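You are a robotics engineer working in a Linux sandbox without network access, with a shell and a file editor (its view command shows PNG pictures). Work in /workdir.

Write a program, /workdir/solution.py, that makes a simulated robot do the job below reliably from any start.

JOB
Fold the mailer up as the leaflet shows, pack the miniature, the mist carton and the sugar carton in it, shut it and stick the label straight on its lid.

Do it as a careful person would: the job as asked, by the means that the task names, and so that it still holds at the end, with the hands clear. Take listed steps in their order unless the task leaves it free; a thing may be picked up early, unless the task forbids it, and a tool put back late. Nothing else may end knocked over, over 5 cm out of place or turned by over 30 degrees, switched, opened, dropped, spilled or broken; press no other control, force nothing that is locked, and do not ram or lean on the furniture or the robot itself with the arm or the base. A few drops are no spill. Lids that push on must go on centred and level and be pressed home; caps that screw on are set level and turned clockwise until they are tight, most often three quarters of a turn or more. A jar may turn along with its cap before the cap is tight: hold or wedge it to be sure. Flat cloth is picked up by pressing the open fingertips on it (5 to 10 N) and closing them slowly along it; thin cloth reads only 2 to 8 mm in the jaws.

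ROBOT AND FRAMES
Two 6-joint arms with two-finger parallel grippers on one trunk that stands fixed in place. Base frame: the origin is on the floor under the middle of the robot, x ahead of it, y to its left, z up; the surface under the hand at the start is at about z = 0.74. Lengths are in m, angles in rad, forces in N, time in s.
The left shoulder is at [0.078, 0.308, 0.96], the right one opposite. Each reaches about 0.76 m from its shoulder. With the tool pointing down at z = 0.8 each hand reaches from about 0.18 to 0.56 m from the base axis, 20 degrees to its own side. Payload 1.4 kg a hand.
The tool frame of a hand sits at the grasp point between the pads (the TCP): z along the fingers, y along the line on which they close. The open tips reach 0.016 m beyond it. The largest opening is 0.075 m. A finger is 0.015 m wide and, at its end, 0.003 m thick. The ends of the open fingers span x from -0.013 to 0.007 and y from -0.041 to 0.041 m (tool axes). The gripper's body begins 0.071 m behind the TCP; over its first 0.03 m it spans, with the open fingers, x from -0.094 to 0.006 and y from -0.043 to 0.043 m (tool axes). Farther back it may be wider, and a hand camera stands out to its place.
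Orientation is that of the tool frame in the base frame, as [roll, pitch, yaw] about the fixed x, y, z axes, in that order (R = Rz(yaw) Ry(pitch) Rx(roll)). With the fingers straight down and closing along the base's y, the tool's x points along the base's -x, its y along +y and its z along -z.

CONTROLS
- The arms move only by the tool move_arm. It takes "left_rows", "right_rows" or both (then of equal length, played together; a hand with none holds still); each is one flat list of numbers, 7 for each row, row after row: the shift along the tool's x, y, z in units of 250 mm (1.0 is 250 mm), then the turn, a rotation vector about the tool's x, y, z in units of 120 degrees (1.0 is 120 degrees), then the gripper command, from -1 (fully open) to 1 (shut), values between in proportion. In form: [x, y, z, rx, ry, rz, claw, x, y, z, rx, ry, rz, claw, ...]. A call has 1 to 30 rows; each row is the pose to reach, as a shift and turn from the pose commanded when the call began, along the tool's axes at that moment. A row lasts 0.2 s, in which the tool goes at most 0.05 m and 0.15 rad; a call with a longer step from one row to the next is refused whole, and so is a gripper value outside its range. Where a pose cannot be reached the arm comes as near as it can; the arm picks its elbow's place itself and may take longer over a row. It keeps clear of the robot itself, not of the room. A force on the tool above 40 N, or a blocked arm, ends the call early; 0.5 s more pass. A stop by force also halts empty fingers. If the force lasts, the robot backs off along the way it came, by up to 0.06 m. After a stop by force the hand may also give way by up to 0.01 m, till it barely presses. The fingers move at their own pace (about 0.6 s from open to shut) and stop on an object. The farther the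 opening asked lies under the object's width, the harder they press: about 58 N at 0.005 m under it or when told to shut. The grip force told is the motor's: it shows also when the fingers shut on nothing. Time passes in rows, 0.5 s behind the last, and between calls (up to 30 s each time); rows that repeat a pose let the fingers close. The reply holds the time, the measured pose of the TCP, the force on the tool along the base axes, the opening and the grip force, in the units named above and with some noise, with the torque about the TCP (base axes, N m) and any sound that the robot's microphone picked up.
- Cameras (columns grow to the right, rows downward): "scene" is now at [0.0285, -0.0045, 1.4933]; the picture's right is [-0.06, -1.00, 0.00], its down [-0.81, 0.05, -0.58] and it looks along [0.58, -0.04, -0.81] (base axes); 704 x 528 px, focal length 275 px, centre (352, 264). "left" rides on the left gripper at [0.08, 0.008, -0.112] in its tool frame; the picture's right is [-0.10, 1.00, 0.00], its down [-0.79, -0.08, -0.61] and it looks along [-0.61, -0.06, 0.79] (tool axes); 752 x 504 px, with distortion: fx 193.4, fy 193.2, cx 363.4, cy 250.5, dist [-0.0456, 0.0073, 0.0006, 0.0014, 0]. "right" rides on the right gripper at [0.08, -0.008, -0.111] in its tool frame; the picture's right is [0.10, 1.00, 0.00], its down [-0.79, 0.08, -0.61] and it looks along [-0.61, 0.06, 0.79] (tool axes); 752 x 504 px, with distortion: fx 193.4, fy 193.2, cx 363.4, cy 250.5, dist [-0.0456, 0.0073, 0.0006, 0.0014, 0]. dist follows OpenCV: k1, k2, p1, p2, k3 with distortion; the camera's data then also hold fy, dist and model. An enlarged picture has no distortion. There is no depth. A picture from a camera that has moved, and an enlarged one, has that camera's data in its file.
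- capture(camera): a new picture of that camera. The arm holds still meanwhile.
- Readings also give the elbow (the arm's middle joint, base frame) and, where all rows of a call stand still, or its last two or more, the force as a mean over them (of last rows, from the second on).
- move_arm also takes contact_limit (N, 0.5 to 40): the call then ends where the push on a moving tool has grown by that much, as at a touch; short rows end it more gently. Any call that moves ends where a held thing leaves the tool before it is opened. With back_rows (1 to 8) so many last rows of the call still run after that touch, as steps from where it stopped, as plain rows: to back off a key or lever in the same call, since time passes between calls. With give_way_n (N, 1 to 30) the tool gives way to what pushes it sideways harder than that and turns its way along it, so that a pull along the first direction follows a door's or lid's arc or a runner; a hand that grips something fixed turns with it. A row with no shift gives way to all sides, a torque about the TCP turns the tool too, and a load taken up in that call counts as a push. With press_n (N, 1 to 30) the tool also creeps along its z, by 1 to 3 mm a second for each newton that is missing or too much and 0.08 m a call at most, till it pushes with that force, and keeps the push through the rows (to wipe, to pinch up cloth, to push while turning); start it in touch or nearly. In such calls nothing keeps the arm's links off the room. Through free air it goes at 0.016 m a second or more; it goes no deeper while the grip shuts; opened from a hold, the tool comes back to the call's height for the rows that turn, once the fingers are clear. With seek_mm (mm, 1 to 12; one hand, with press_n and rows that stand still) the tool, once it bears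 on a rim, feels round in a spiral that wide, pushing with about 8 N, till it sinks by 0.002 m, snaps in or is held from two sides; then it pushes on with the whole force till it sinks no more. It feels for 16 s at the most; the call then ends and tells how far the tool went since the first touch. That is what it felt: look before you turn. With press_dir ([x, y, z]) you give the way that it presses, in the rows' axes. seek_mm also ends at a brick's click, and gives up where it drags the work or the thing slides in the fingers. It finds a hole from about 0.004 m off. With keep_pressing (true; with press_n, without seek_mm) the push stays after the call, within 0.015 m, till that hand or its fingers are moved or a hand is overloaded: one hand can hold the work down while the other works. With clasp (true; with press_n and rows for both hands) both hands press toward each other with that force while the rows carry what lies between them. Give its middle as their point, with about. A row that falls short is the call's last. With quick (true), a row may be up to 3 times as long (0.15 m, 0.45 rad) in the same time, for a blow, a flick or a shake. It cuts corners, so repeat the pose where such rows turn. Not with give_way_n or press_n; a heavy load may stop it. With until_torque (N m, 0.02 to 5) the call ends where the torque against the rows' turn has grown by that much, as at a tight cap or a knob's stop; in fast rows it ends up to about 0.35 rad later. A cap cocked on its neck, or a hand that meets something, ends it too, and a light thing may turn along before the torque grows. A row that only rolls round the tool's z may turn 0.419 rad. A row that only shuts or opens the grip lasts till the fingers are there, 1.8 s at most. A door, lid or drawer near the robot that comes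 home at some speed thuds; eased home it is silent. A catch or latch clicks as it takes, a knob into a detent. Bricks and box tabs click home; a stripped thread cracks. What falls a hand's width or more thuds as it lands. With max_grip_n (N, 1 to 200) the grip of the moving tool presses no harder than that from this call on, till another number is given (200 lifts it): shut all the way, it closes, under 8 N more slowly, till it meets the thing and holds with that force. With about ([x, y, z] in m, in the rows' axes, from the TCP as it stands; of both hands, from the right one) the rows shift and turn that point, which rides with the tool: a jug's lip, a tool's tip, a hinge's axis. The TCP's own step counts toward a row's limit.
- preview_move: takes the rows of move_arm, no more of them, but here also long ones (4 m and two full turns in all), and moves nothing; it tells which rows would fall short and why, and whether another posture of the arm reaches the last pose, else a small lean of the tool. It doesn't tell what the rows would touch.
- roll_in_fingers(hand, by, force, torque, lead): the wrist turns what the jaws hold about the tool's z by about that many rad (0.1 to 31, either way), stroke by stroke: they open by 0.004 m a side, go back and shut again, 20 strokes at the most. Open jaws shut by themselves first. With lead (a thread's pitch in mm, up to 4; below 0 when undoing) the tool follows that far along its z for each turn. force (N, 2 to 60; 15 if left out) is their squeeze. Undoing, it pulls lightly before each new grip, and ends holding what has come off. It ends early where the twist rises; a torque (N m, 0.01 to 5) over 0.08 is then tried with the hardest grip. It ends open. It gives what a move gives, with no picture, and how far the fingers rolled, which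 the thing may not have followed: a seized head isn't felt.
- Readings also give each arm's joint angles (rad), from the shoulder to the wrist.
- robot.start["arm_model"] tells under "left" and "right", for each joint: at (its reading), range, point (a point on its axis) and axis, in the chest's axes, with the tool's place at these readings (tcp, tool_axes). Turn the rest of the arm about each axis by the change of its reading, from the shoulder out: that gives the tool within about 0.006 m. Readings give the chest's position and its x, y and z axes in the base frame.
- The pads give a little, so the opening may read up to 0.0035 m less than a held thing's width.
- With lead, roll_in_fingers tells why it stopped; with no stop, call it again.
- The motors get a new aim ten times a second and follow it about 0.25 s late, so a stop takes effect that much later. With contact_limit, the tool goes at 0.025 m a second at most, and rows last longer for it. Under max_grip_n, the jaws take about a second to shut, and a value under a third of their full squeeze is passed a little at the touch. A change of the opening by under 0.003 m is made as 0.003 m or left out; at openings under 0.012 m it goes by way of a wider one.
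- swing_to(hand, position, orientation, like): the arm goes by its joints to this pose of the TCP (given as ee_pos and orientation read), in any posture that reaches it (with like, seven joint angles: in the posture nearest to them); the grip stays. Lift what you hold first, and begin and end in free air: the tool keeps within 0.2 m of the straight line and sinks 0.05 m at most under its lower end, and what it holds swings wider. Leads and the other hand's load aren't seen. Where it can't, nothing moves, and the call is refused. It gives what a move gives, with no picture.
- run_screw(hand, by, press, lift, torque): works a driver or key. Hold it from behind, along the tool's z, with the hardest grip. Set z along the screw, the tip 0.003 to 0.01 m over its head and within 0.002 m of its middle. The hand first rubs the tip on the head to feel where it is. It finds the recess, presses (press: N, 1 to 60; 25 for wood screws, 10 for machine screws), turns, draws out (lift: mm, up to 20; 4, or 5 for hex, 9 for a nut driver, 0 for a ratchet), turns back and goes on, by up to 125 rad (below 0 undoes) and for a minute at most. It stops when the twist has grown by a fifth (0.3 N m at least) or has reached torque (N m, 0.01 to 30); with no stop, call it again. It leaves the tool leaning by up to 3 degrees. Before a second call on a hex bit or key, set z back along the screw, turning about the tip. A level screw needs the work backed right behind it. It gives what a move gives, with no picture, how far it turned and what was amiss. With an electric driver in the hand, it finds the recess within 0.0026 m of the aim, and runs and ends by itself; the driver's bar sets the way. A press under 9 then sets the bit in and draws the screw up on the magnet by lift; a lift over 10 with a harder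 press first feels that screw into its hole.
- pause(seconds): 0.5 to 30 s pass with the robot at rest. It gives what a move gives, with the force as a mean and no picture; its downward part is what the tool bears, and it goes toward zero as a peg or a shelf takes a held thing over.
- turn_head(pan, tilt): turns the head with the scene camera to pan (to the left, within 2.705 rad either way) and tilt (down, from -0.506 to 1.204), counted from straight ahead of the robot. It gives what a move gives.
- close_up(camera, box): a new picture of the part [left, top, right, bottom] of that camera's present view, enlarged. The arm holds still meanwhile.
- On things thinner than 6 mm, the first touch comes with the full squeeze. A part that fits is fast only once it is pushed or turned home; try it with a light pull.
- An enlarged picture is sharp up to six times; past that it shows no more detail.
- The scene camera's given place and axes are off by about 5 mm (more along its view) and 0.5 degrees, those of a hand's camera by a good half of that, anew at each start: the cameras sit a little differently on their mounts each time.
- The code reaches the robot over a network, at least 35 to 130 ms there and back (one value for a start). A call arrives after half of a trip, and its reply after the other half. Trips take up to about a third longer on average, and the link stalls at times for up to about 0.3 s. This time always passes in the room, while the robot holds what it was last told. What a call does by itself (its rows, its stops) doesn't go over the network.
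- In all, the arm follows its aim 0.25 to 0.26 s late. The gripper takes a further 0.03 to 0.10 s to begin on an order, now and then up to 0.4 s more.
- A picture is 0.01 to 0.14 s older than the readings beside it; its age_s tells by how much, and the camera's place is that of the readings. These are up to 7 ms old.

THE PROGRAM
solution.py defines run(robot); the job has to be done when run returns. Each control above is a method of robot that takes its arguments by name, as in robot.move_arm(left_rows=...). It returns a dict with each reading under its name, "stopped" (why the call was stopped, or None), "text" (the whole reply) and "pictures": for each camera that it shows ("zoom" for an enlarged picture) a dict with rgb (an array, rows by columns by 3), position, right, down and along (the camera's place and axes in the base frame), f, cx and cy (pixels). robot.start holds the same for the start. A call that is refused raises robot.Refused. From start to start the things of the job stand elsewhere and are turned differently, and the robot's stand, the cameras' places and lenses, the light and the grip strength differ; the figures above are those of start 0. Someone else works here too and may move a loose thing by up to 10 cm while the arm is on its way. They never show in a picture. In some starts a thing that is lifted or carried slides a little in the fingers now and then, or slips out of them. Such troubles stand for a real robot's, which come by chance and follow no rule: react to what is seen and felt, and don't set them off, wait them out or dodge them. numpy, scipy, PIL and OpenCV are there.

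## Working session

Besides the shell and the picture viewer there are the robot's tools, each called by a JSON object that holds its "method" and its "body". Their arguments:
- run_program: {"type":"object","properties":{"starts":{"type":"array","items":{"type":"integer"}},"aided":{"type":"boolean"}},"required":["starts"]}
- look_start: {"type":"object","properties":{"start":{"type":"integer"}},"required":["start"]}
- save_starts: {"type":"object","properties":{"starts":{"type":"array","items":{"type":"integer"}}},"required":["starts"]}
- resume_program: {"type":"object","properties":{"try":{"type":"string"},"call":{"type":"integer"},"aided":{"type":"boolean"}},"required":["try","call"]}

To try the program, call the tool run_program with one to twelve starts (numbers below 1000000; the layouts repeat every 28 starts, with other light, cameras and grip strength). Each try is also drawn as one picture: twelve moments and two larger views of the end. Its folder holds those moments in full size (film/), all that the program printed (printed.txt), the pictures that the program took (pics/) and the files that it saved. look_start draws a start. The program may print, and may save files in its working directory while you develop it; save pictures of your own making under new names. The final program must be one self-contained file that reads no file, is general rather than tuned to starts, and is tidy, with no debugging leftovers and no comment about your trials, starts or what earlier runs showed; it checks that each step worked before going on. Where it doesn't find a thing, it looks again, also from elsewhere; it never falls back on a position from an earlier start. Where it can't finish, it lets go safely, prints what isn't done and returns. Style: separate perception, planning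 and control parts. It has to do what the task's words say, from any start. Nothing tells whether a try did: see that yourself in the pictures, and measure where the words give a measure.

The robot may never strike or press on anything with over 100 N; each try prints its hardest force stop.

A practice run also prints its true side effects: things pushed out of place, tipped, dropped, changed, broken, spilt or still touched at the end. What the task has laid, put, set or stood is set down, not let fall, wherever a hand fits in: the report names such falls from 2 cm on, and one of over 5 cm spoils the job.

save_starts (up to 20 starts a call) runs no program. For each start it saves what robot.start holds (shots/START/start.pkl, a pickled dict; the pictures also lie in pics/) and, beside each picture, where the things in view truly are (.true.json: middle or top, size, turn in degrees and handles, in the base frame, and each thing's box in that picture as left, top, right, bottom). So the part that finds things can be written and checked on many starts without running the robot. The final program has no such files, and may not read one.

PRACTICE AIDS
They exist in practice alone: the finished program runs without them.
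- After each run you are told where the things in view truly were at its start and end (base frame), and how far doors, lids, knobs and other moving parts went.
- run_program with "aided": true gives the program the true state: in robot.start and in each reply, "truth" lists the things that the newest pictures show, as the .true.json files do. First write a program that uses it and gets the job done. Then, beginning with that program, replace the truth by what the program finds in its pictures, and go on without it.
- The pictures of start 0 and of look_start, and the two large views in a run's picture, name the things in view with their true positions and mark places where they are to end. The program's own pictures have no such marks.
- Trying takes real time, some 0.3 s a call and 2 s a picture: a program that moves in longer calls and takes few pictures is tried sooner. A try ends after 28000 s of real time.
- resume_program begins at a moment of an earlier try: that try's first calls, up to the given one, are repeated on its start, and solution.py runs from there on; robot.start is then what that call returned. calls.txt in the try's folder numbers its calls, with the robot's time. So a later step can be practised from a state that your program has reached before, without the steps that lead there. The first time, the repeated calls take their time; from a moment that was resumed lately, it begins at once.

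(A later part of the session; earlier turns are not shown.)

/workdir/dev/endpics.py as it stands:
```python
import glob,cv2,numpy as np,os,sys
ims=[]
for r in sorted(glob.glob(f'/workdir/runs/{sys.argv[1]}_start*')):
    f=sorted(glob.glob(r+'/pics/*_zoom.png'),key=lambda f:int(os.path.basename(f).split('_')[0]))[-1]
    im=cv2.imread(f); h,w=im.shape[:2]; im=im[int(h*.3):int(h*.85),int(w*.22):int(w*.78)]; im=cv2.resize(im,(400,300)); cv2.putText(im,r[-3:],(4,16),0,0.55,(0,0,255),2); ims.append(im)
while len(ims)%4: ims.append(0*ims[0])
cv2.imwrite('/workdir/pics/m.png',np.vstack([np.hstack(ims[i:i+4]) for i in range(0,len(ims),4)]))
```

{"method": "run_program", "body": {"starts": [574,577,578,579,580,581,582,583,584,585,586,587]}}

```text
start 574: the program ran to its end; ended at 1176 s after 1004 calls; force stops 0; side effects: none; picture: runs/128_start574/film.png
truly, at the start (base frame, m): mailer middle [0.388, -0.042, 0.741], turned -101.0 degrees; miniature middle [0.346, 0.261, 0.75], turned 169.0 degrees; mailer inside top [0.392, -0.042, 0.743], turned -101.0 degrees; mist carton middle [0.539, 0.128, 0.748], turned -150.0 degrees; sugar carton middle [0.463, 0.273, 0.748], turned 73.0 degrees; label middle [0.547, -0.418, 0.815], turned -63.0 degrees; mailer right front ear middle [0.29, -0.134, 0.741], turned to -0.0 degrees (shut 90.0, open 0.0); mailer front wall middle [0.31, -0.026, 0.741], turned to 0.0 degrees (shut 90.0, open 0.0); mailer right outer wall middle [0.363, -0.166, 0.741], turned to -0.0 degrees (shut 90.0, open 0.0); mailer left inner wall middle [0.427, 0.154, 0.741], turned to -0.0 degrees (shut 90.0, open 0.0); mailer right wall top middle [0.356, -0.202, 0.741], turned to -0.0 degrees (shut 90.0, open 0.0);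 mailer left wall top middle [0.42, 0.119, 0.741], turned to -0.0 degrees (shut 90.0, open 0.0); mailer left front ear middle [0.333, 0.082, 0.741], turned to -0.0 degrees (shut 90.0, open 0.0); mailer left outer wall middle [0.413, 0.083, 0.741], turned to -0.0 degrees (shut 90.0, open 0.0); mailer right inner wall middle [0.349, -0.238, 0.741], turned to -0.0 degrees (shut 90.0, open 0.0); mailer right back ear middle [0.443, -0.165, 0.741], turned to 0.0 degrees (shut 90.0, open 0.0)
truly, at the end (base frame, m): mailer middle [0.401, -0.03, 0.741], turned -82.0 degrees; mist carton middle [0.401, -0.029, 0.771], turned -83.0 degrees; sugar carton middle [0.401, -0.029, 0.788], turned 97.0 degrees; label middle [0.401, -0.035, 0.808], turned -82.0 degrees; label feeder middle [0.591, -0.395, 0.777], turned -63.0 degrees
truly, parts that move: mailer right front ear turns from 90 (shut) to 0 (open) degrees: -0 at the start, -28.1 to 156.1 on the way, 89.4 at the end; mailer front wall turns from 90 (shut) to 0 (open) degrees: 0 at the start, 0 to 147.2 on the way, 89.2 at the end; mailer right outer wall turns from 90 (shut) to 0 (open) degrees: -0 at the start, -0 to 90.3 on the way, 89.6 at the end; mailer left inner wall turns from 90 (shut) to 0 (open) degrees: -0 at the start, -0 to 110.1 on the way, 84.6 at the end; mailer right wall top turns from 90 (shut) to 0 (open) degrees: -0 at the start, -0.1 to 99.1 on the way, 82.8 at the end; mailer left wall top turns from 90 (shut) to 0 (open) degrees: -0 at the start, -0.1 to 98.3 on the way, 94.7 at the end; mailer left front ear turns from 90 (shut) to 0 (open) degrees: -0 at the start, -28.3 to 155 on the way, 89.4 at the end; mailer left outer wall turns from 90 (shut) to 0 (open) degrees: -0 at the start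, -5.3 to 90.3 on the way, 89.6 at the end

start 577: the program ran to its end; ended at 1295 s after 1047 calls; force stops 0; side effects: none; picture: runs/128_start577/film.png
truly, at the start (base frame, m): mailer middle [0.29, -0.065, 0.741], turned -95.0 degrees; miniature middle [0.416, 0.206, 0.75], turned -114.0 degrees; mailer inside top [0.294, -0.065, 0.743], turned -95.0 degrees; mist carton middle [0.286, 0.259, 0.748], turned -9.0 degrees; sugar carton middle [0.22, 0.12, 0.748], turned 94.0 degrees; label middle [0.299, -0.44, 0.815], turned -81.0 degrees; mailer left inner wall middle [0.307, 0.134, 0.741], turned to -0.0 degrees (shut 90.0, open 0.0); mailer right back ear middle [0.359, -0.181, 0.741], turned to 0.0 degrees (shut 90.0, open 0.0); mailer left wall top middle [0.304, 0.099, 0.741], turned to -0.0 degrees (shut 90.0, open 0.0); mailer right lid wing middle [0.438, -0.184, 0.741], turned to 0.0 degrees (shut 90.0, open 0.0); mailer left outer wall middle [0.301, 0.062, 0.741], turned to -0.0 degrees (shut 90.0, open 0.0); mailer right outer wall middle [0.279, -0.191, 0.741], turned to -0.0 degrees (shut 90.0, open 0.0); mailer right wall top middle [0.276, -0.228, 0.741], turned to -0.0 degrees (shut 90.0, open 0.0); mailer left front ear middle [0.222, 0.052, 0.741], turned to -0.0 degrees (shut 90.0, open 0.0); mailer right inner wall middle [0.273, -0.264, 0.741], turned to -0.0 degrees (shut 90.0, open 0.0); mailer back wall middle [0.37, -0.072, 0.741], turned to -0.0 degrees (shut 90.0, open 0.0)
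truly, at the end (base frame, m): sugar carton middle [0.391, -0.003, 0.788], turned 94.0 degrees; label middle [0.39, -0.01, 0.808], turned -88.0 degrees; label feeder middle [0.348, -0.432, 0.777], turned -81.0 degrees
truly, parts that move: mailer left inner wall turns from 90 (shut) to 0 (open) degrees: -0 at the start, -0 to 110 on the way, 94.6 at the end; mailer right back ear turns from 90 (shut) to 0 (open) degrees: 0 at the start, 0 to 166.7 on the way, 89.4 at the end; mailer left wall top turns from 90 (shut) to 0 (open) degrees: -0 at the start, -0.2 to 98.4 on the way, 84.8 at the end; mailer right lid wing turns from 90 (shut) to 0 (open) degrees: 0 at the start, 0 to 172 on the way, 100.1 at the end; mailer left outer wall turns from 90 (shut) to 0 (open) degrees: -0 at the start, -3.7 to 90.4 on the way, 89.6 at the end; mailer right outer wall turns from 90 (shut) to 0 (open) degrees: -0 at the start, -0 to 90 on the way, 89.6 at the end; mailer right wall top turns from 90 (shut) to 0 (open) degrees: -0 at the start, -0.1 to 98.4 on the way, 81.5 at the end; mailer left front ear turns from 90 (shut) to 0 (open) degrees: -0 at the start, -26.8 to 149.6 on the way, 89.4 at the end

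start 578: the program ran to its end; ended at 1320 s after 1055 calls; force stops 0; side effects: none; picture: runs/128_start578/film.png
truly, at the start (base frame, m): mailer middle [0.381, -0.032, 0.741], turned -90.0 degrees; miniature middle [0.473, 0.344, 0.75], turned -97.0 degrees; mailer inside top [0.385, -0.032, 0.743], turned -90.0 degrees; mist carton middle [0.583, 0.349, 0.748], turned -86.0 degrees; sugar carton middle [0.518, 0.231, 0.748], turned 171.0 degrees; label middle [0.421, -0.379, 0.815], turned -108.0 degrees; mailer front wall middle [0.302, -0.032, 0.741], turned to 0.0 degrees (shut 90.0, open 0.0); mailer right front ear middle [0.302, -0.142, 0.741], turned to -0.0 degrees (shut 90.0, open 0.0); mailer left inner wall middle [0.382, 0.168, 0.741], turned to -0.0 degrees (shut 90.0, open 0.0); mailer left front ear middle [0.304, 0.079, 0.741], turned to -0.0 degrees (shut 90.0, open 0.0); mailer right outer wall middle [0.381, -0.159, 0.741], turned to -0.0 degrees (shut 90.0, open 0.0); mailer left wall top middle [0.382, 0.132, 0.741], turned to -0.0 degrees (shut 90.0, open 0.0); mailer right wall top middle [0.381, -0.196, 0.741], turned to -0.0 degrees (shut 90.0, open 0.0); mailer left outer wall middle [0.382, 0.095, 0.741], turned to -0.0 degrees (shut 90.0, open 0.0); mailer back wall middle [0.462, -0.032, 0.741], turned to -0.0 degrees (shut 90.0, open 0.0); mailer right inner wall middle [0.38, -0.232, 0.741], turned to -0.0 degrees (shut 90.0, open 0.0)
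truly, at the end (base frame, m): sugar carton middle [0.406, 0.002, 0.788], turned 98.0 degrees; label middle [0.411, -0.006, 0.808], turned -82.0 degrees; label feeder middle [0.469, -0.394, 0.777], turned -108.0 degrees
truly, parts that move: mailer front wall turns from 90 (shut) to 0 (open) degrees: 0 at the start, 0 to 144.8 on the way, 89.2 at the end; mailer right front ear turns from 90 (shut) to 0 (open) degrees: -0 at the start, -23.2 to 157.8 on the way, 89.4 at the end; mailer left inner wall turns from 90 (shut) to 0 (open) degrees: -0 at the start, -0 to 110.3 on the way, 96 at the end; mailer left front ear turns from 90 (shut) to 0 (open) degrees: -0 at the start, -23.4 to 153.9 on the way, 89.7 at the end; mailer right outer wall turns from 90 (shut) to 0 (open) degrees: -0 at the start, -0.1 to 90.3 on the way, 89.6 at the end; mailer left wall top turns from 90 (shut) to 0 (open) degrees: -0 at the start, -0.1 to 97.7 on the way, 83.4 at the end; mailer right wall top turns from 90 (shut) to 0 (open) degrees: -0 at the start, -0.1 to 99.1 on the way, 81.5 at the end; mailer left outer wall turns from 90 (shut) to 0 (open) degrees: -0 at the start, -4.5 to 90.4 on the way, 89.6 at the end

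start 579: the program ran to its end; ended at 1236 s after 1049 calls; force stops 0; side effects: none; picture: runs/128_start579/film.png
truly, at the start (base frame, m): mailer middle [0.452, -0.044, 0.741], turned -133.0 degrees; miniature middle [0.367, 0.164, 0.75], turned 99.0 degrees; mailer inside top [0.455, -0.047, 0.743], turned -133.0 degrees; mist carton middle [0.422, 0.283, 0.748], turned -138.0 degrees; sugar carton middle [0.488, 0.193, 0.748], turned -178.0 degrees; label middle [0.437, -0.493, 0.815], turned -76.0 degrees; mailer right front ear middle [0.319, -0.072, 0.741], turned to -0.0 degrees (shut 90.0, open 0.0); mailer right outer wall middle [0.365, -0.138, 0.741], turned to -0.0 degrees (shut 90.0, open 0.0); mailer right wall top middle [0.34, -0.165, 0.741], turned to -0.0 degrees (shut 90.0, open 0.0); mailer right inner wall middle [0.316, -0.191, 0.741], turned to -0.0 degrees (shut 90.0, open 0.0); mailer front wall middle [0.393, 0.01, 0.741], turned to -0.0 degrees (shut 90.0, open 0.0); mailer left front ear middle [0.469, 0.09, 0.741], turned to -0.0 degrees (shut 90.0, open 0.0); mailer right back ear middle [0.434, -0.179, 0.741], turned to 0.0 degrees (shut 90.0, open 0.0); mailer back wall middle [0.51, -0.099, 0.741], turned to -0.0 degrees (shut 90.0, open 0.0); mailer right lid wing middle [0.495, -0.229, 0.741], turned to 0.0 degrees (shut 90.0, open 0.0); mailer left outer wall middle [0.538, 0.049, 0.741], turned to -0.0 degrees (shut 90.0, open 0.0)
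truly, at the end (base frame, m): sugar carton middle [0.403, -0.006, 0.788], turned 99.0 degrees; label middle [0.404, -0.009, 0.808], turned -82.0 degrees; label feeder middle [0.485, -0.481, 0.777], turned -76.0 degrees
truly, parts that move: mailer right front ear turns from 90 (shut) to 0 (open) degrees: -0 at the start, -31 to 154.2 on the way, 89.4 at the end; mailer right outer wall turns from 90 (shut) to 0 (open) degrees: -0 at the start, -0 to 90.3 on the way, 89.6 at the end; mailer right wall top turns from 90 (shut) to 0 (open) degrees: -0 at the start, -0.1 to 99.2 on the way, 82.3 at the end; mailer right inner wall turns from 90 (shut) to 0 (open) degrees: -0 at the start, -0 to 110.3 on the way, 97.1 at the end; mailer front wall turns from 90 (shut) to 0 (open) degrees: -0 at the start, -0 to 147.8 on the way, 89.2 at the end; mailer left front ear turns from 90 (shut) to 0 (open) degrees: -0 at the start, -31 to 154.1 on the way, 89.7 at the end; mailer right back ear turns from 90 (shut) to 0 (open) degrees: 0 at the start, 0 to 161 on the way, 89.4 at the end; mailer back wall turns from 90 (shut) to 0 (open) degrees: -0 at the start, -0 to 91.2 on the way, 91.1 at the end

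start 580: the program ran to its end; ended at 1340 s after 1076 calls; force stops 0; side effects: none; picture: runs/128_start580/film.png
truly, at the start (base frame, m): mailer middle [0.503, -0.191, 0.741], turned 142.0 degrees; miniature middle [0.365, 0.171, 0.75], turned 4.0 degrees; mailer inside top [0.501, -0.194, 0.743], turned 142.0 degrees; mist carton middle [0.551, 0.236, 0.748], turned 65.0 degrees; sugar carton middle [0.545, 0.107, 0.748], turned -154.0 degrees; label middle [0.446, -0.565, 0.815], turned -66.0 degrees; mailer right lid wing middle [0.323, -0.249, 0.741], turned to 0.0 degrees (shut 90.0, open 0.0); mailer right back ear middle [0.368, -0.184, 0.741], turned to 0.0 degrees (shut 90.0, open 0.0); mailer lid middle [0.405, -0.315, 0.741], turned to -0.0 degrees (shut 90.0, open 0.0); mailer back wall middle [0.454, -0.254, 0.741], turned to -0.0 degrees (shut 90.0, open 0.0); mailer tuck flap middle [0.359, -0.374, 0.741], turned to -0.0 degrees (shut 90.0, open 0.0); mailer right outer wall middle [0.404, -0.112, 0.741], turned to -0.0 degrees (shut 90.0, open 0.0); mailer right wall top middle [0.375, -0.089, 0.741], turned to -0.0 degrees (shut 90.0, open 0.0); mailer right inner wall middle [0.347, -0.067, 0.741], turned to -0.0 degrees (shut 90.0, open 0.0); mailer left lid wing middle [0.489, -0.38, 0.741], turned to 0.0 degrees (shut 90.0, open 0.0); mailer left back ear middle [0.541, -0.321, 0.741], turned to 0.0 degrees (shut 90.0, open 0.0)
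truly, at the end (base frame, m): mailer middle [0.398, -0.015, 0.741], turned -81.0 degrees; sugar carton middle [0.398, -0.011, 0.788], turned 99.0 degrees; label middle [0.4, -0.014, 0.808], turned -82.0 degrees; label feeder middle [0.492, -0.545, 0.777], turned -66.0 degrees
truly, parts that move: mailer right lid wing turns from 90 (shut) to 0 (open) degrees: 0 at the start, 0 to 172 on the way, 100.2 at the end; mailer right back ear turns from 90 (shut) to 0 (open) degrees: 0 at the start, 0 to 165.7 on the way, 89.4 at the end; mailer lid turns from 90 (shut) to 0 (open) degrees: -0 at the start, -45.8 to 91.5 on the way, 91.5 at the end; mailer back wall turns from 90 (shut) to 0 (open) degrees: -0 at the start, -0.1 to 91.2 on the way, 91.1 at the end; mailer tuck flap turns from 90 (shut) to 0 (open) degrees: -0 at the start, -3.4 to 114.8 on the way, 88.1 at the end; mailer right outer wall turns from 90 (shut) to 0 (open) degrees: -0 at the start, -0 to 90 on the way, 89.6 at the end; mailer right wall top turns from 90 (shut) to 0 (open) degrees: -0 at the start, -0 to 98.6 on the way, 81.8 at the end; mailer right inner wall turns from 90 (shut) to 0 (open) degrees: -0 at the start, -0 to 110.4 on the way, 97.5 at the end
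making room: the carton has slipped out of the fingers

start 581: the program ran to its end; ended at 1244 s after 1052 calls; force stops 0; side effects: none; picture: runs/128_start581/film.png
truly, at the start (base frame, m): mailer middle [0.403, -0.153, 0.741], turned -60.0 degrees; miniature middle [0.58, 0.169, 0.75], turned 65.0 degrees; mailer inside top [0.406, -0.151, 0.743], turned -60.0 degrees; mist carton middle [0.336, 0.347, 0.748], turned -31.0 degrees; sugar carton middle [0.396, 0.16, 0.748], turned 84.0 degrees; label middle [0.357, -0.459, 0.815], turned -84.0 degrees; mailer left inner wall middle [0.302, 0.019, 0.741], turned to -0.0 degrees (shut 90.0, open 0.0); mailer front wall middle [0.334, -0.194, 0.741], turned to 0.0 degrees (shut 90.0, open 0.0); mailer left wall top middle [0.32, -0.012, 0.741], turned to -0.0 degrees (shut 90.0, open 0.0); mailer left front ear middle [0.28, -0.098, 0.741], turned to -0.0 degrees (shut 90.0, open 0.0); mailer left outer wall middle [0.339, -0.044, 0.741], turned to -0.0 degrees (shut 90.0, open 0.0); mailer left back ear middle [0.415, -0.019, 0.741], turned to 0.0 degrees (shut 90.0, open 0.0); mailer left lid wing middle [0.485, 0.018, 0.741], turned to 0.0 degrees (shut 90.0, open 0.0); mailer right front ear middle [0.391, -0.288, 0.741], turned to -0.0 degrees (shut 90.0, open 0.0); mailer back wall middle [0.472, -0.113, 0.741], turned to -0.0 degrees (shut 90.0, open 0.0); mailer right outer wall middle [0.467, -0.263, 0.741], turned to -0.0 degrees (shut 90.0, open 0.0)
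truly, at the end (base frame, m): mailer middle [0.43, -0.007, 0.741], turned -76.0 degrees; sugar carton middle [0.428, -0.004, 0.788], turned 103.0 degrees; label middle [0.432, -0.007, 0.808], turned -77.0 degrees; label feeder middle [0.406, -0.454, 0.777], turned -84.0 degrees
truly, parts that move: mailer left inner wall turns from 90 (shut) to 0 (open) degrees: -0 at the start, -0 to 110.1 on the way, 84.7 at the end; mailer front wall turns from 90 (shut) to 0 (open) degrees: 0 at the start, 0 to 145.1 on the way, 89.2 at the end; mailer left wall top turns from 90 (shut) to 0 (open) degrees: -0 at the start, -0.1 to 96.8 on the way, 94.7 at the end; mailer left front ear turns from 90 (shut) to 0 (open) degrees: -0 at the start, -23.9 to 154.3 on the way, 89.4 at the end; mailer left outer wall turns from 90 (shut) to 0 (open) degrees: -0 at the start, -4.6 to 90.4 on the way, 89.6 at the end; mailer left back ear turns from 90 (shut) to 0 (open) degrees: 0 at the start, 0 to 167.4 on the way, 89.4 at the end; mailer left lid wing turns from 90 (shut) to 0 (open) degrees: 0 at the start, -1.5 to 172 on the way, 100.4 at the end; mailer right front ear turns from 90 (shut) to 0 (open) degrees: -0 at the start, -23.7 to 159.4 on the way, 89.4 at the end

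start 582: the program ran to its end; ended at 1338 s after 1092 calls; force stops 0; side effects: none; picture: runs/128_start582/film.png
truly, at the start (base frame, m): mailer middle [0.437, -0.163, 0.741], turned -76.0 degrees; miniature middle [0.339, 0.227, 0.75], turned 163.0 degrees; mailer inside top [0.441, -0.162, 0.743], turned -76.0 degrees; mist carton middle [0.511, 0.036, 0.748], turned 111.0 degrees; sugar carton middle [0.532, 0.173, 0.748], turned 24.0 degrees; label middle [0.307, -0.52, 0.815], turned -123.0 degrees; mailer left inner wall middle [0.39, 0.031, 0.741], turned to -0.0 degrees (shut 90.0, open 0.0); mailer left wall top middle [0.398, -0.004, 0.741], turned to -0.0 degrees (shut 90.0, open 0.0); mailer left outer wall middle [0.407, -0.039, 0.741], turned to -0.0 degrees (shut 90.0, open 0.0); mailer left front ear middle [0.335, -0.074, 0.741], turned to -0.0 degrees (shut 90.0, open 0.0); mailer front wall middle [0.36, -0.182, 0.741], turned to 0.0 degrees (shut 90.0, open 0.0); mailer right front ear middle [0.387, -0.288, 0.741], turned to -0.0 degrees (shut 90.0, open 0.0); mailer left back ear middle [0.487, -0.037, 0.741], turned to 0.0 degrees (shut 90.0, open 0.0); mailer right outer wall middle [0.467, -0.286, 0.741], turned to -0.0 degrees (shut 90.0, open 0.0); mailer right wall top middle [0.476, -0.322, 0.741], turned to -0.0 degrees (shut 90.0, open 0.0); mailer right inner wall middle [0.485, -0.357, 0.741], turned to -0.0 degrees (shut 90.0, open 0.0)
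truly, at the end (base frame, m): mailer middle [0.387, -0.012, 0.741], turned -71.0 degrees; sugar carton middle [0.387, -0.01, 0.788], turned 109.0 degrees; label middle [0.384, -0.014, 0.808], turned -70.0 degrees; label feeder middle [0.349, -0.547, 0.777], turned -123.0 degrees
truly, parts that move: mailer left inner wall turns from 90 (shut) to 0 (open) degrees: -0 at the start, -0 to 110.1 on the way, 84.7 at the end; mailer left wall top turns from 90 (shut) to 0 (open) degrees: -0 at the start, -0.2 to 98.5 on the way, 94.7 at the end; mailer left outer wall turns from 90 (shut) to 0 (open) degrees: -0 at the start, -3.9 to 90.4 on the way, 89.6 at the end; mailer left front ear turns from 90 (shut) to 0 (open) degrees: -0 at the start, -26 to 151.8 on the way, 89.4 at the end; mailer front wall turns from 90 (shut) to 0 (open) degrees: 0 at the start, 0 to 145.8 on the way, 89.2 at the end; mailer right front ear turns from 90 (shut) to 0 (open) degrees: -0 at the start, -25.8 to 154.1 on the way, 89.4 at the end; mailer left back ear turns from 90 (shut) to 0 (open) degrees: 0 at the start, 0 to 166.5 on the way, 89.4 at the end; mailer right outer wall turns from 90 (shut) to 0 (open) degrees: -0 at the start, -0 to 90.3 on the way, 89.6 at the end

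start 583: the program ran to its end; ended at 1863 s after 1464 calls; force stops 0; side effects: none; picture: runs/128_start583/film.png
truly, at the start (base frame, m): mailer middle [0.36, -0.046, 0.741], turned -98.0 degrees; miniature middle [0.4, 0.307, 0.75], turned -68.0 degrees; mailer inside top [0.364, -0.046, 0.743], turned -98.0 degrees; mist carton middle [0.364, 0.457, 0.748], turned 11.0 degrees; sugar carton middle [0.491, 0.184, 0.748], turned -62.0 degrees; label middle [0.39, -0.324, 0.815], turned -81.0 degrees; mailer right front ear middle [0.267, -0.143, 0.741], turned to -0.0 degrees (shut 90.0, open 0.0); mailer front wall middle [0.281, -0.034, 0.741], turned to 0.0 degrees (shut 90.0, open 0.0); mailer right outer wall middle [0.342, -0.171, 0.741], turned to -0.0 degrees (shut 90.0, open 0.0); mailer right wall top middle [0.336, -0.208, 0.741], turned to -0.0 degrees (shut 90.0, open 0.0); mailer right back ear middle [0.422, -0.166, 0.741], turned to 0.0 degrees (shut 90.0, open 0.0); mailer back wall middle [0.439, -0.057, 0.741], turned to -0.0 degrees (shut 90.0, open 0.0); mailer right inner wall middle [0.331, -0.243, 0.741], turned to -0.0 degrees (shut 90.0, open 0.0); mailer left front ear middle [0.298, 0.075, 0.741], turned to -0.0 degrees (shut 90.0, open 0.0); mailer left inner wall middle [0.389, 0.152, 0.741], turned to -0.0 degrees (shut 90.0, open 0.0); mailer left outer wall middle [0.378, 0.08, 0.741], turned to -0.0 degrees (shut 90.0, open 0.0)
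truly, at the end (base frame, m): sugar carton middle [0.4, -0.019, 0.788], turned -89.0 degrees; label middle [0.404, -0.02, 0.808], turned -90.0 degrees; label feeder middle [0.439, -0.316, 0.777], turned -81.0 degrees
truly, parts that move: mailer right front ear turns from 90 (shut) to 0 (open) degrees: -0 at the start, -28.2 to 153.1 on the way, 89.4 at the end; mailer front wall turns from 90 (shut) to 0 (open) degrees: 0 at the start, 0 to 147.2 on the way, 89.2 at the end; mailer right outer wall turns from 90 (shut) to 0 (open) degrees: -0 at the start, -0 to 90.3 on the way, 89.6 at the end; mailer right wall top turns from 90 (shut) to 0 (open) degrees: -0 at the start, -0.1 to 99.2 on the way, 83 at the end; mailer right back ear turns from 90 (shut) to 0 (open) degrees: 0 at the start, 0 to 164.3 on the way, 89.4 at the end; mailer back wall turns from 90 (shut) to 0 (open) degrees: -0 at the start, -0 to 91.2 on the way, 91.1 at the end; mailer right inner wall turns from 90 (shut) to 0 (open) degrees: -0 at the start, -0 to 99.5 on the way, 96.3 at the end; mailer left front ear turns from 90 (shut) to 0 (open) degrees: -0 at the start, -28.4 to 146.1 on the way, 89.4 at the end
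packing the miniature: the carton has slipped out of the fingers

start 584: the program ran to its end; ended at 1294 s after 1044 calls; force stops 0; side effects: none; picture: runs/128_start584/film.png
truly, at the start (base frame, m): mailer middle [0.397, -0.151, 0.741], turned -113.0 degrees; miniature middle [0.305, 0.299, 0.75], turned 16.0 degrees; mailer inside top [0.401, -0.152, 0.743], turned -113.0 degrees; mist carton middle [0.548, 0.113, 0.748], turned -59.0 degrees; sugar carton middle [0.451, 0.133, 0.748], turned -117.0 degrees; label middle [0.435, -0.46, 0.815], turned -57.0 degrees; mailer front wall middle [0.324, -0.12, 0.741], turned to 0.0 degrees (shut 90.0, open 0.0); mailer right front ear middle [0.282, -0.222, 0.741], turned to -0.0 degrees (shut 90.0, open 0.0); mailer right outer wall middle [0.348, -0.268, 0.741], turned to -0.0 degrees (shut 90.0, open 0.0); mailer right wall top middle [0.334, -0.302, 0.741], turned to -0.0 degrees (shut 90.0, open 0.0); mailer left front ear middle [0.367, -0.019, 0.741], turned to -0.0 degrees (shut 90.0, open 0.0); mailer right inner wall middle [0.32, -0.335, 0.741], turned to -0.0 degrees (shut 90.0, open 0.0); mailer right back ear middle [0.427, -0.282, 0.741], turned to 0.0 degrees (shut 90.0, open 0.0); mailer back wall middle [0.471, -0.181, 0.741], turned to -0.0 degrees (shut 90.0, open 0.0); mailer left outer wall middle [0.446, -0.033, 0.741], turned to -0.0 degrees (shut 90.0, open 0.0); mailer left wall top middle [0.46, 0.001, 0.741], turned to -0.0 degrees (shut 90.0, open 0.0)
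truly, at the end (base frame, m): sugar carton middle [0.394, -0.009, 0.788], turned -83.0 degrees; label middle [0.394, -0.015, 0.808], turned -83.0 degrees; label feeder middle [0.477, -0.433, 0.777], turned -57.0 degrees
truly, parts that move: mailer front wall turns from 90 (shut) to 0 (open) degrees: 0 at the start, 0 to 146.9 on the way, 89.2 at the end; mailer right front ear turns from 90 (shut) to 0 (open) degrees: -0 at the start, -27.9 to 153.8 on the way, 89.4 at the end; mailer right outer wall turns from 90 (shut) to 0 (open) degrees: -0 at the start, -0 to 90.1 on the way, 89.6 at the end; mailer right wall top turns from 90 (shut) to 0 (open) degrees: -0 at the start, -0.1 to 99 on the way, 81.1 at the end; mailer left front ear turns from 90 (shut) to 0 (open) degrees: -0 at the start, -27.9 to 153 on the way, 89.4 at the end; mailer right inner wall turns from 90 (shut) to 0 (open) degrees: -0 at the start, -0 to 110.3 on the way, 98.2 at the end; mailer right back ear turns from 90 (shut) to 0 (open) degrees: 0 at the start, 0 to 164.3 on the way, 89.4 at the end; mailer back wall turns from 90 (shut) to 0 (open) degrees: -0 at the start, -0 to 91.2 on the way, 91.1 at the end

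start 585: the program ran to its end; ended at 1241 s after 1039 calls; force stops 0; side effects: none; picture: runs/128_start585/film.png
truly, at the start (base frame, m): mailer middle [0.448, 0.048, 0.741], turned -37.0 degrees; miniature middle [0.331, 0.373, 0.75], turned 97.0 degrees; mailer inside top [0.45, 0.051, 0.743], turned -37.0 degrees; mist carton middle [0.606, 0.375, 0.748], turned 53.0 degrees; sugar carton middle [0.516, 0.405, 0.748], turned 73.0 degrees; label middle [0.345, -0.246, 0.815], turned -105.0 degrees; label feeder middle [0.393, -0.259, 0.777], turned -105.0 degrees; mailer right front ear middle [0.489, -0.081, 0.741], turned to -0.0 degrees (shut 90.0, open 0.0); mailer front wall middle [0.4, -0.016, 0.741], turned to -0.0 degrees (shut 90.0, open 0.0); mailer left inner wall middle [0.288, 0.168, 0.741], turned to -0.0 degrees (shut 90.0, open 0.0)
truly, at the end (base frame, m): sugar carton middle [0.405, 0.01, 0.788], turned 101.0 degrees; label middle [0.408, 0.0, 0.808], turned -80.0 degrees; label feeder middle [0.393, -0.259, 0.777], turned -105.0 degrees
truly, parts that move: mailer right front ear turns from 90 (shut) to 0 (open) degrees: -0 at the start, -26.7 to 153.5 on the way, 89.4 at the end; mailer front wall turns from 90 (shut) to 0 (open) degrees: -0 at the start, -0 to 146.1 on the way, 89.2 at the end; mailer left inner wall turns from 90 (shut) to 0 (open) degrees: -0 at the start, -0 to 110.2 on the way, 84.6 at the end; mailer left lid wing turns from 90 (shut) to 0 (open) degrees: 0 at the start, 0 to 172 on the way, 100.8 at the end; mailer left back ear turns from 90 (shut) to 0 (open) degrees: 0 at the start, 0 to 162.3 on the way, 89.4 at the end; mailer left outer wall turns from 90 (shut) to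 0 (open) degrees: -0 at the start, -5.5 to 90.4 on the way, 89.6 at the end; mailer left wall top turns from 90 (shut) to 0 (open) degrees: -0 at the start, -0.2 to 97.7 on the way, 94.7 at the end; mailer back wall turns from 90 (shut) to 0 (open) degrees: -0 at the start, -0 to 91.2 on the way, 91.1 at the end

start 586: the program ran to its end; ended at 1315 s after 1048 calls; force stops 0; side effects: none; picture: runs/128_start586/film.png
truly, at the start (base frame, m): mailer middle [0.449, 0.1, 0.741], turned -110.0 degrees; miniature middle [0.361, 0.442, 0.75], turned 50.0 degrees; mailer inside top [0.453, 0.099, 0.743], turned -110.0 degrees; mist carton middle [0.5, 0.425, 0.748], turned -10.0 degrees; sugar carton middle [0.602, 0.246, 0.748], turned -165.0 degrees; label middle [0.449, -0.3, 0.815], turned -56.0 degrees; mailer right front ear middle [0.337, 0.024, 0.741], turned to -0.0 degrees (shut 90.0, open 0.0); mailer right wall top middle [0.392, -0.054, 0.741], turned to -0.0 degrees (shut 90.0, open 0.0); mailer right inner wall middle [0.379, -0.087, 0.741], turned to -0.0 degrees (shut 90.0, open 0.0); mailer right outer wall middle [0.404, -0.019, 0.741], turned to -0.0 degrees (shut 90.0, open 0.0); mailer front wall middle [0.374, 0.128, 0.741], turned to 0.0 degrees (shut 90.0, open 0.0); mailer right back ear middle [0.484, -0.031, 0.741], turned to 0.0 degrees (shut 90.0, open 0.0); mailer back wall middle [0.524, 0.072, 0.741], turned to -0.0 degrees (shut 90.0, open 0.0); mailer right lid wing middle [0.559, -0.055, 0.741], turned to 0.0 degrees (shut 90.0, open 0.0); mailer left front ear middle [0.414, 0.231, 0.741], turned to -0.0 degrees (shut 90.0, open 0.0); label feeder middle [0.491, -0.272, 0.777], turned -56.0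 degrees
truly, at the end (base frame, m): sugar carton middle [0.387, 0.042, 0.788], turned 102.0 degrees; label middle [0.388, 0.032, 0.808], turned -79.0 degrees; label feeder middle [0.491, -0.272, 0.777], turned -56.0 degrees
truly, parts that move: mailer right front ear turns from 90 (shut) to 0 (open) degrees: -0 at the start, -27.9 to 153 on the way, 89.4 at the end; mailer right wall top turns from 90 (shut) to 0 (open) degrees: -0 at the start, -0.1 to 99.2 on the way, 82.4 at the end; mailer right inner wall turns from 90 (shut) to 0 (open) degrees: -0 at the start, -0 to 110 on the way, 96.9 at the end; mailer right outer wall turns from 90 (shut) to 0 (open) degrees: -0 at the start, -0 to 90.3 on the way, 89.6 at the end; mailer front wall turns from 90 (shut) to 0 (open) degrees: 0 at the start, 0 to 146.5 on the way, 89.2 at the end; mailer right back ear turns from 90 (shut) to 0 (open) degrees: 0 at the start, 0 to 160 on the way, 89.4 at the end; mailer back wall turns from 90 (shut) to 0 (open) degrees: -0 at the start, -0 to 91.2 on the way, 91.1 at the end; mailer right lid wing turns from 90 (shut) to 0 (open) degrees: 0 at the start, 0 to 172 on the way, 100.7 at the end

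start 587: the program ran to its end; ended at 1243 s after 978 calls; force stops 0; side effects: none; picture: runs/128_start587/film.png
truly, at the start (base frame, m): mailer middle [0.427, -0.114, 0.741], turned -104.0 degrees; miniature middle [0.327, 0.269, 0.75], turned -128.0 degrees; mailer inside top [0.431, -0.115, 0.743], turned -104.0 degrees; mist carton middle [0.432, 0.29, 0.748], turned -85.0 degrees; sugar carton middle [0.517, 0.219, 0.748], turned -116.0 degrees; label middle [0.526, -0.419, 0.815], turned -114.0 degrees; mailer right inner wall middle [0.378, -0.308, 0.741], turned to -0.0 degrees (shut 90.0, open 0.0); mailer right wall top middle [0.387, -0.273, 0.741], turned to -0.0 degrees (shut 90.0, open 0.0); mailer right outer wall middle [0.396, -0.237, 0.741], turned to -0.0 degrees (shut 90.0, open 0.0); mailer right front ear middle [0.324, -0.202, 0.741], turned to -0.0 degrees (shut 90.0, open 0.0); label feeder middle [0.571, -0.439, 0.777], turned -114.0 degrees; mailer right back ear middle [0.476, -0.24, 0.741], turned to 0.0 degrees (shut 90.0, open 0.0); mailer right lid wing middle [0.554, -0.255, 0.741], turned to 0.0 degrees (shut 90.0, open 0.0); mailer front wall middle [0.349, -0.095, 0.741], turned to 0.0 degrees (shut 90.0, open 0.0)
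truly, at the end (base frame, m): sugar carton middle [0.393, -0.016, 0.788], turned -82.0 degrees; label middle [0.395, -0.022, 0.808], turned -82.0 degrees; label feeder middle [0.572, -0.439, 0.777], turned -114.0 degrees
truly, parts that move: mailer right inner wall turns from 90 (shut) to 0 (open) degrees: -0 at the start, -0 to 110 on the way, 97.9 at the end; mailer right wall top turns from 90 (shut) to 0 (open) degrees: -0 at the start, -0.1 to 98.4 on the way, 81.4 at the end; mailer right outer wall turns from 90 (shut) to 0 (open) degrees: -0 at the start, -0 to 90 on the way, 89.6 at the end; mailer right front ear turns from 90 (shut) to 0 (open) degrees: -0 at the start, -27.9 to 156.1 on the way, 89.4 at the end; mailer right back ear turns from 90 (shut) to 0 (open) degrees: 0 at the start, 0 to 164.3 on the way, 89.4 at the end; mailer right lid wing turns from 90 (shut) to 0 (open) degrees: 0 at the start, 0 to 172 on the way, 100.2 at the end; mailer front wall turns from 90 (shut) to 0 (open) degrees: 0 at the start, 0 to 147 on the way, 89.2 at the end; mailer left front ear turns from 90 (shut) to 0 (open) degrees: -0 at the start, -27.9 to 152 on the way, 89.4 at the end
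```

```bash
cd /workdir; cmp solution.py dev/sol_128.py && echo same; python3 dev/endpics.py 128; for d in runs/128_start*; do echo "$d: $(head -n 5 $d/printed.txt)"; done
```

```text
same
runs/128_start574: 
runs/128_start577: 
runs/128_start578: 
runs/128_start579: 
runs/128_start580: making room: the carton has slipped out of the fingers
runs/128_start581: 
runs/128_start582: 
runs/128_start583: packing the miniature: the carton has slipped out of the fingers
runs/128_start584: 
runs/128_start585: 
runs/128_start586: 
runs/128_start587: 
```

View /workdir/pics/m.png

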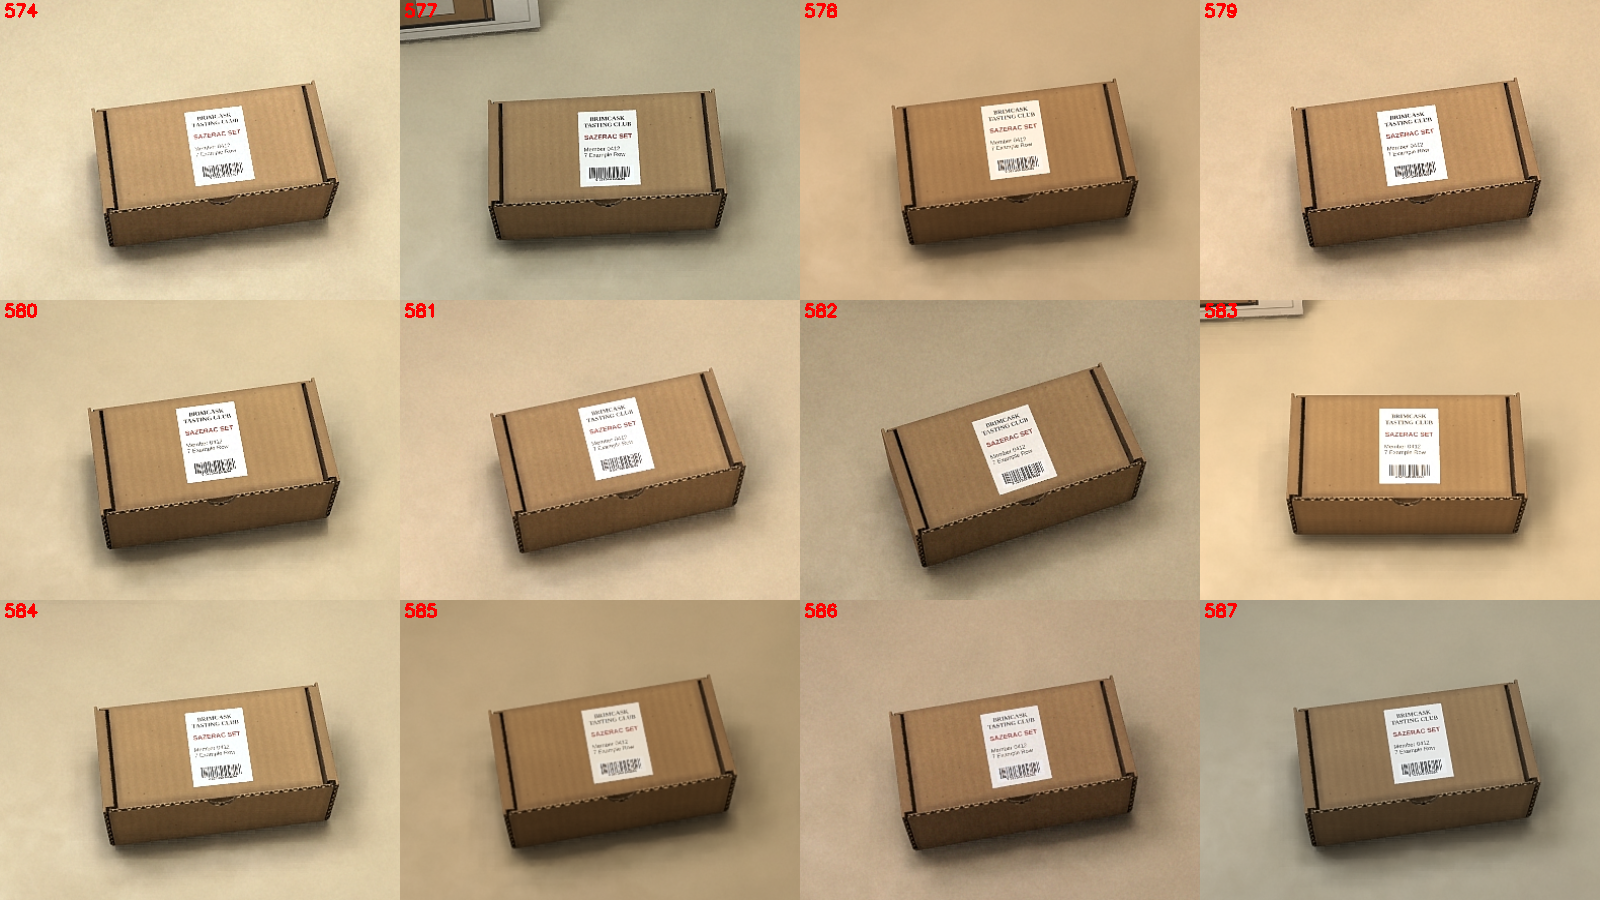

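View /workdir/runs/128_start583/film.png

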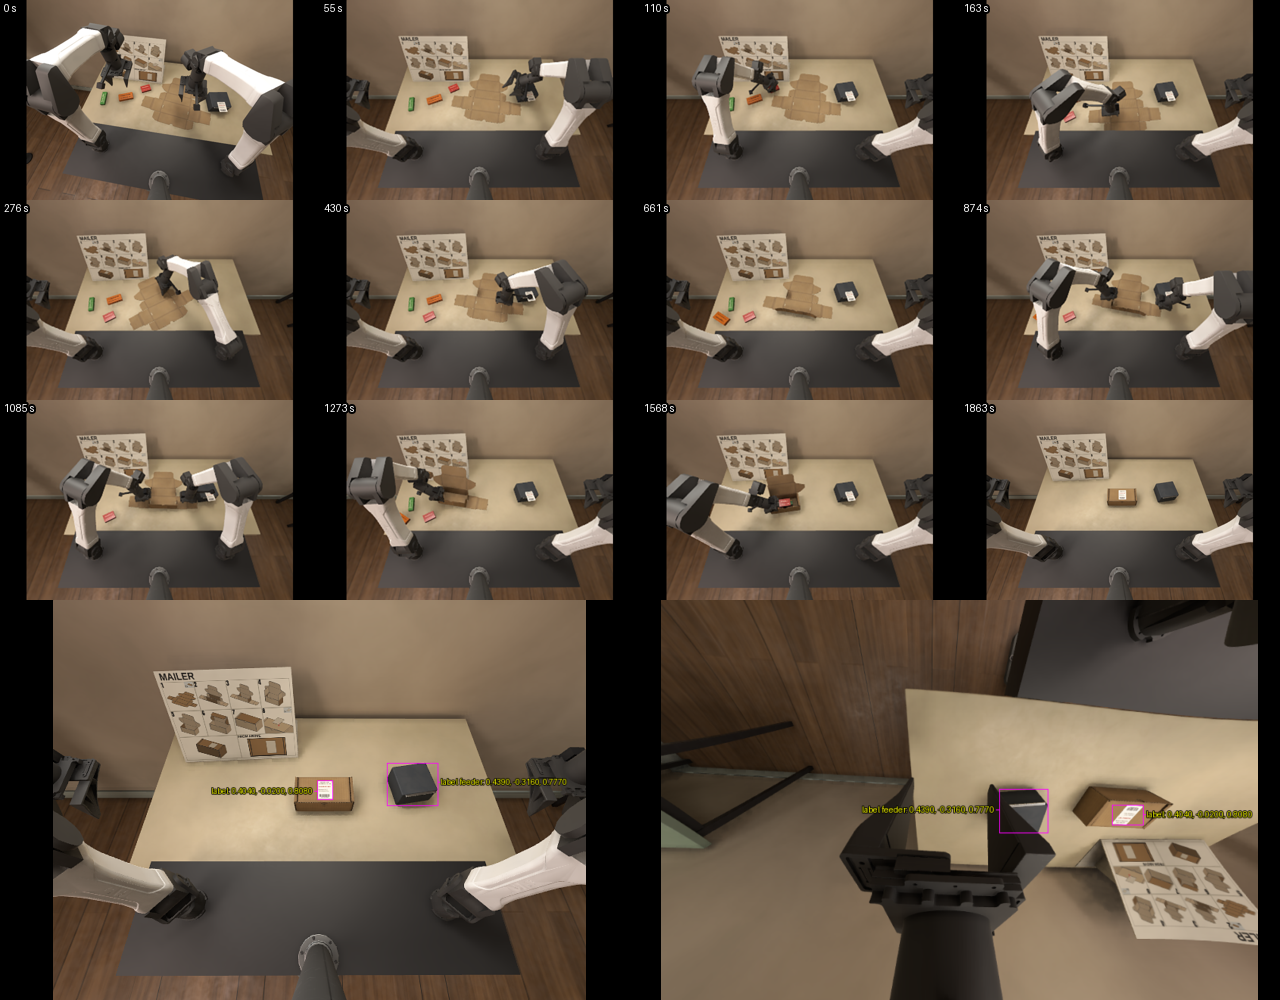

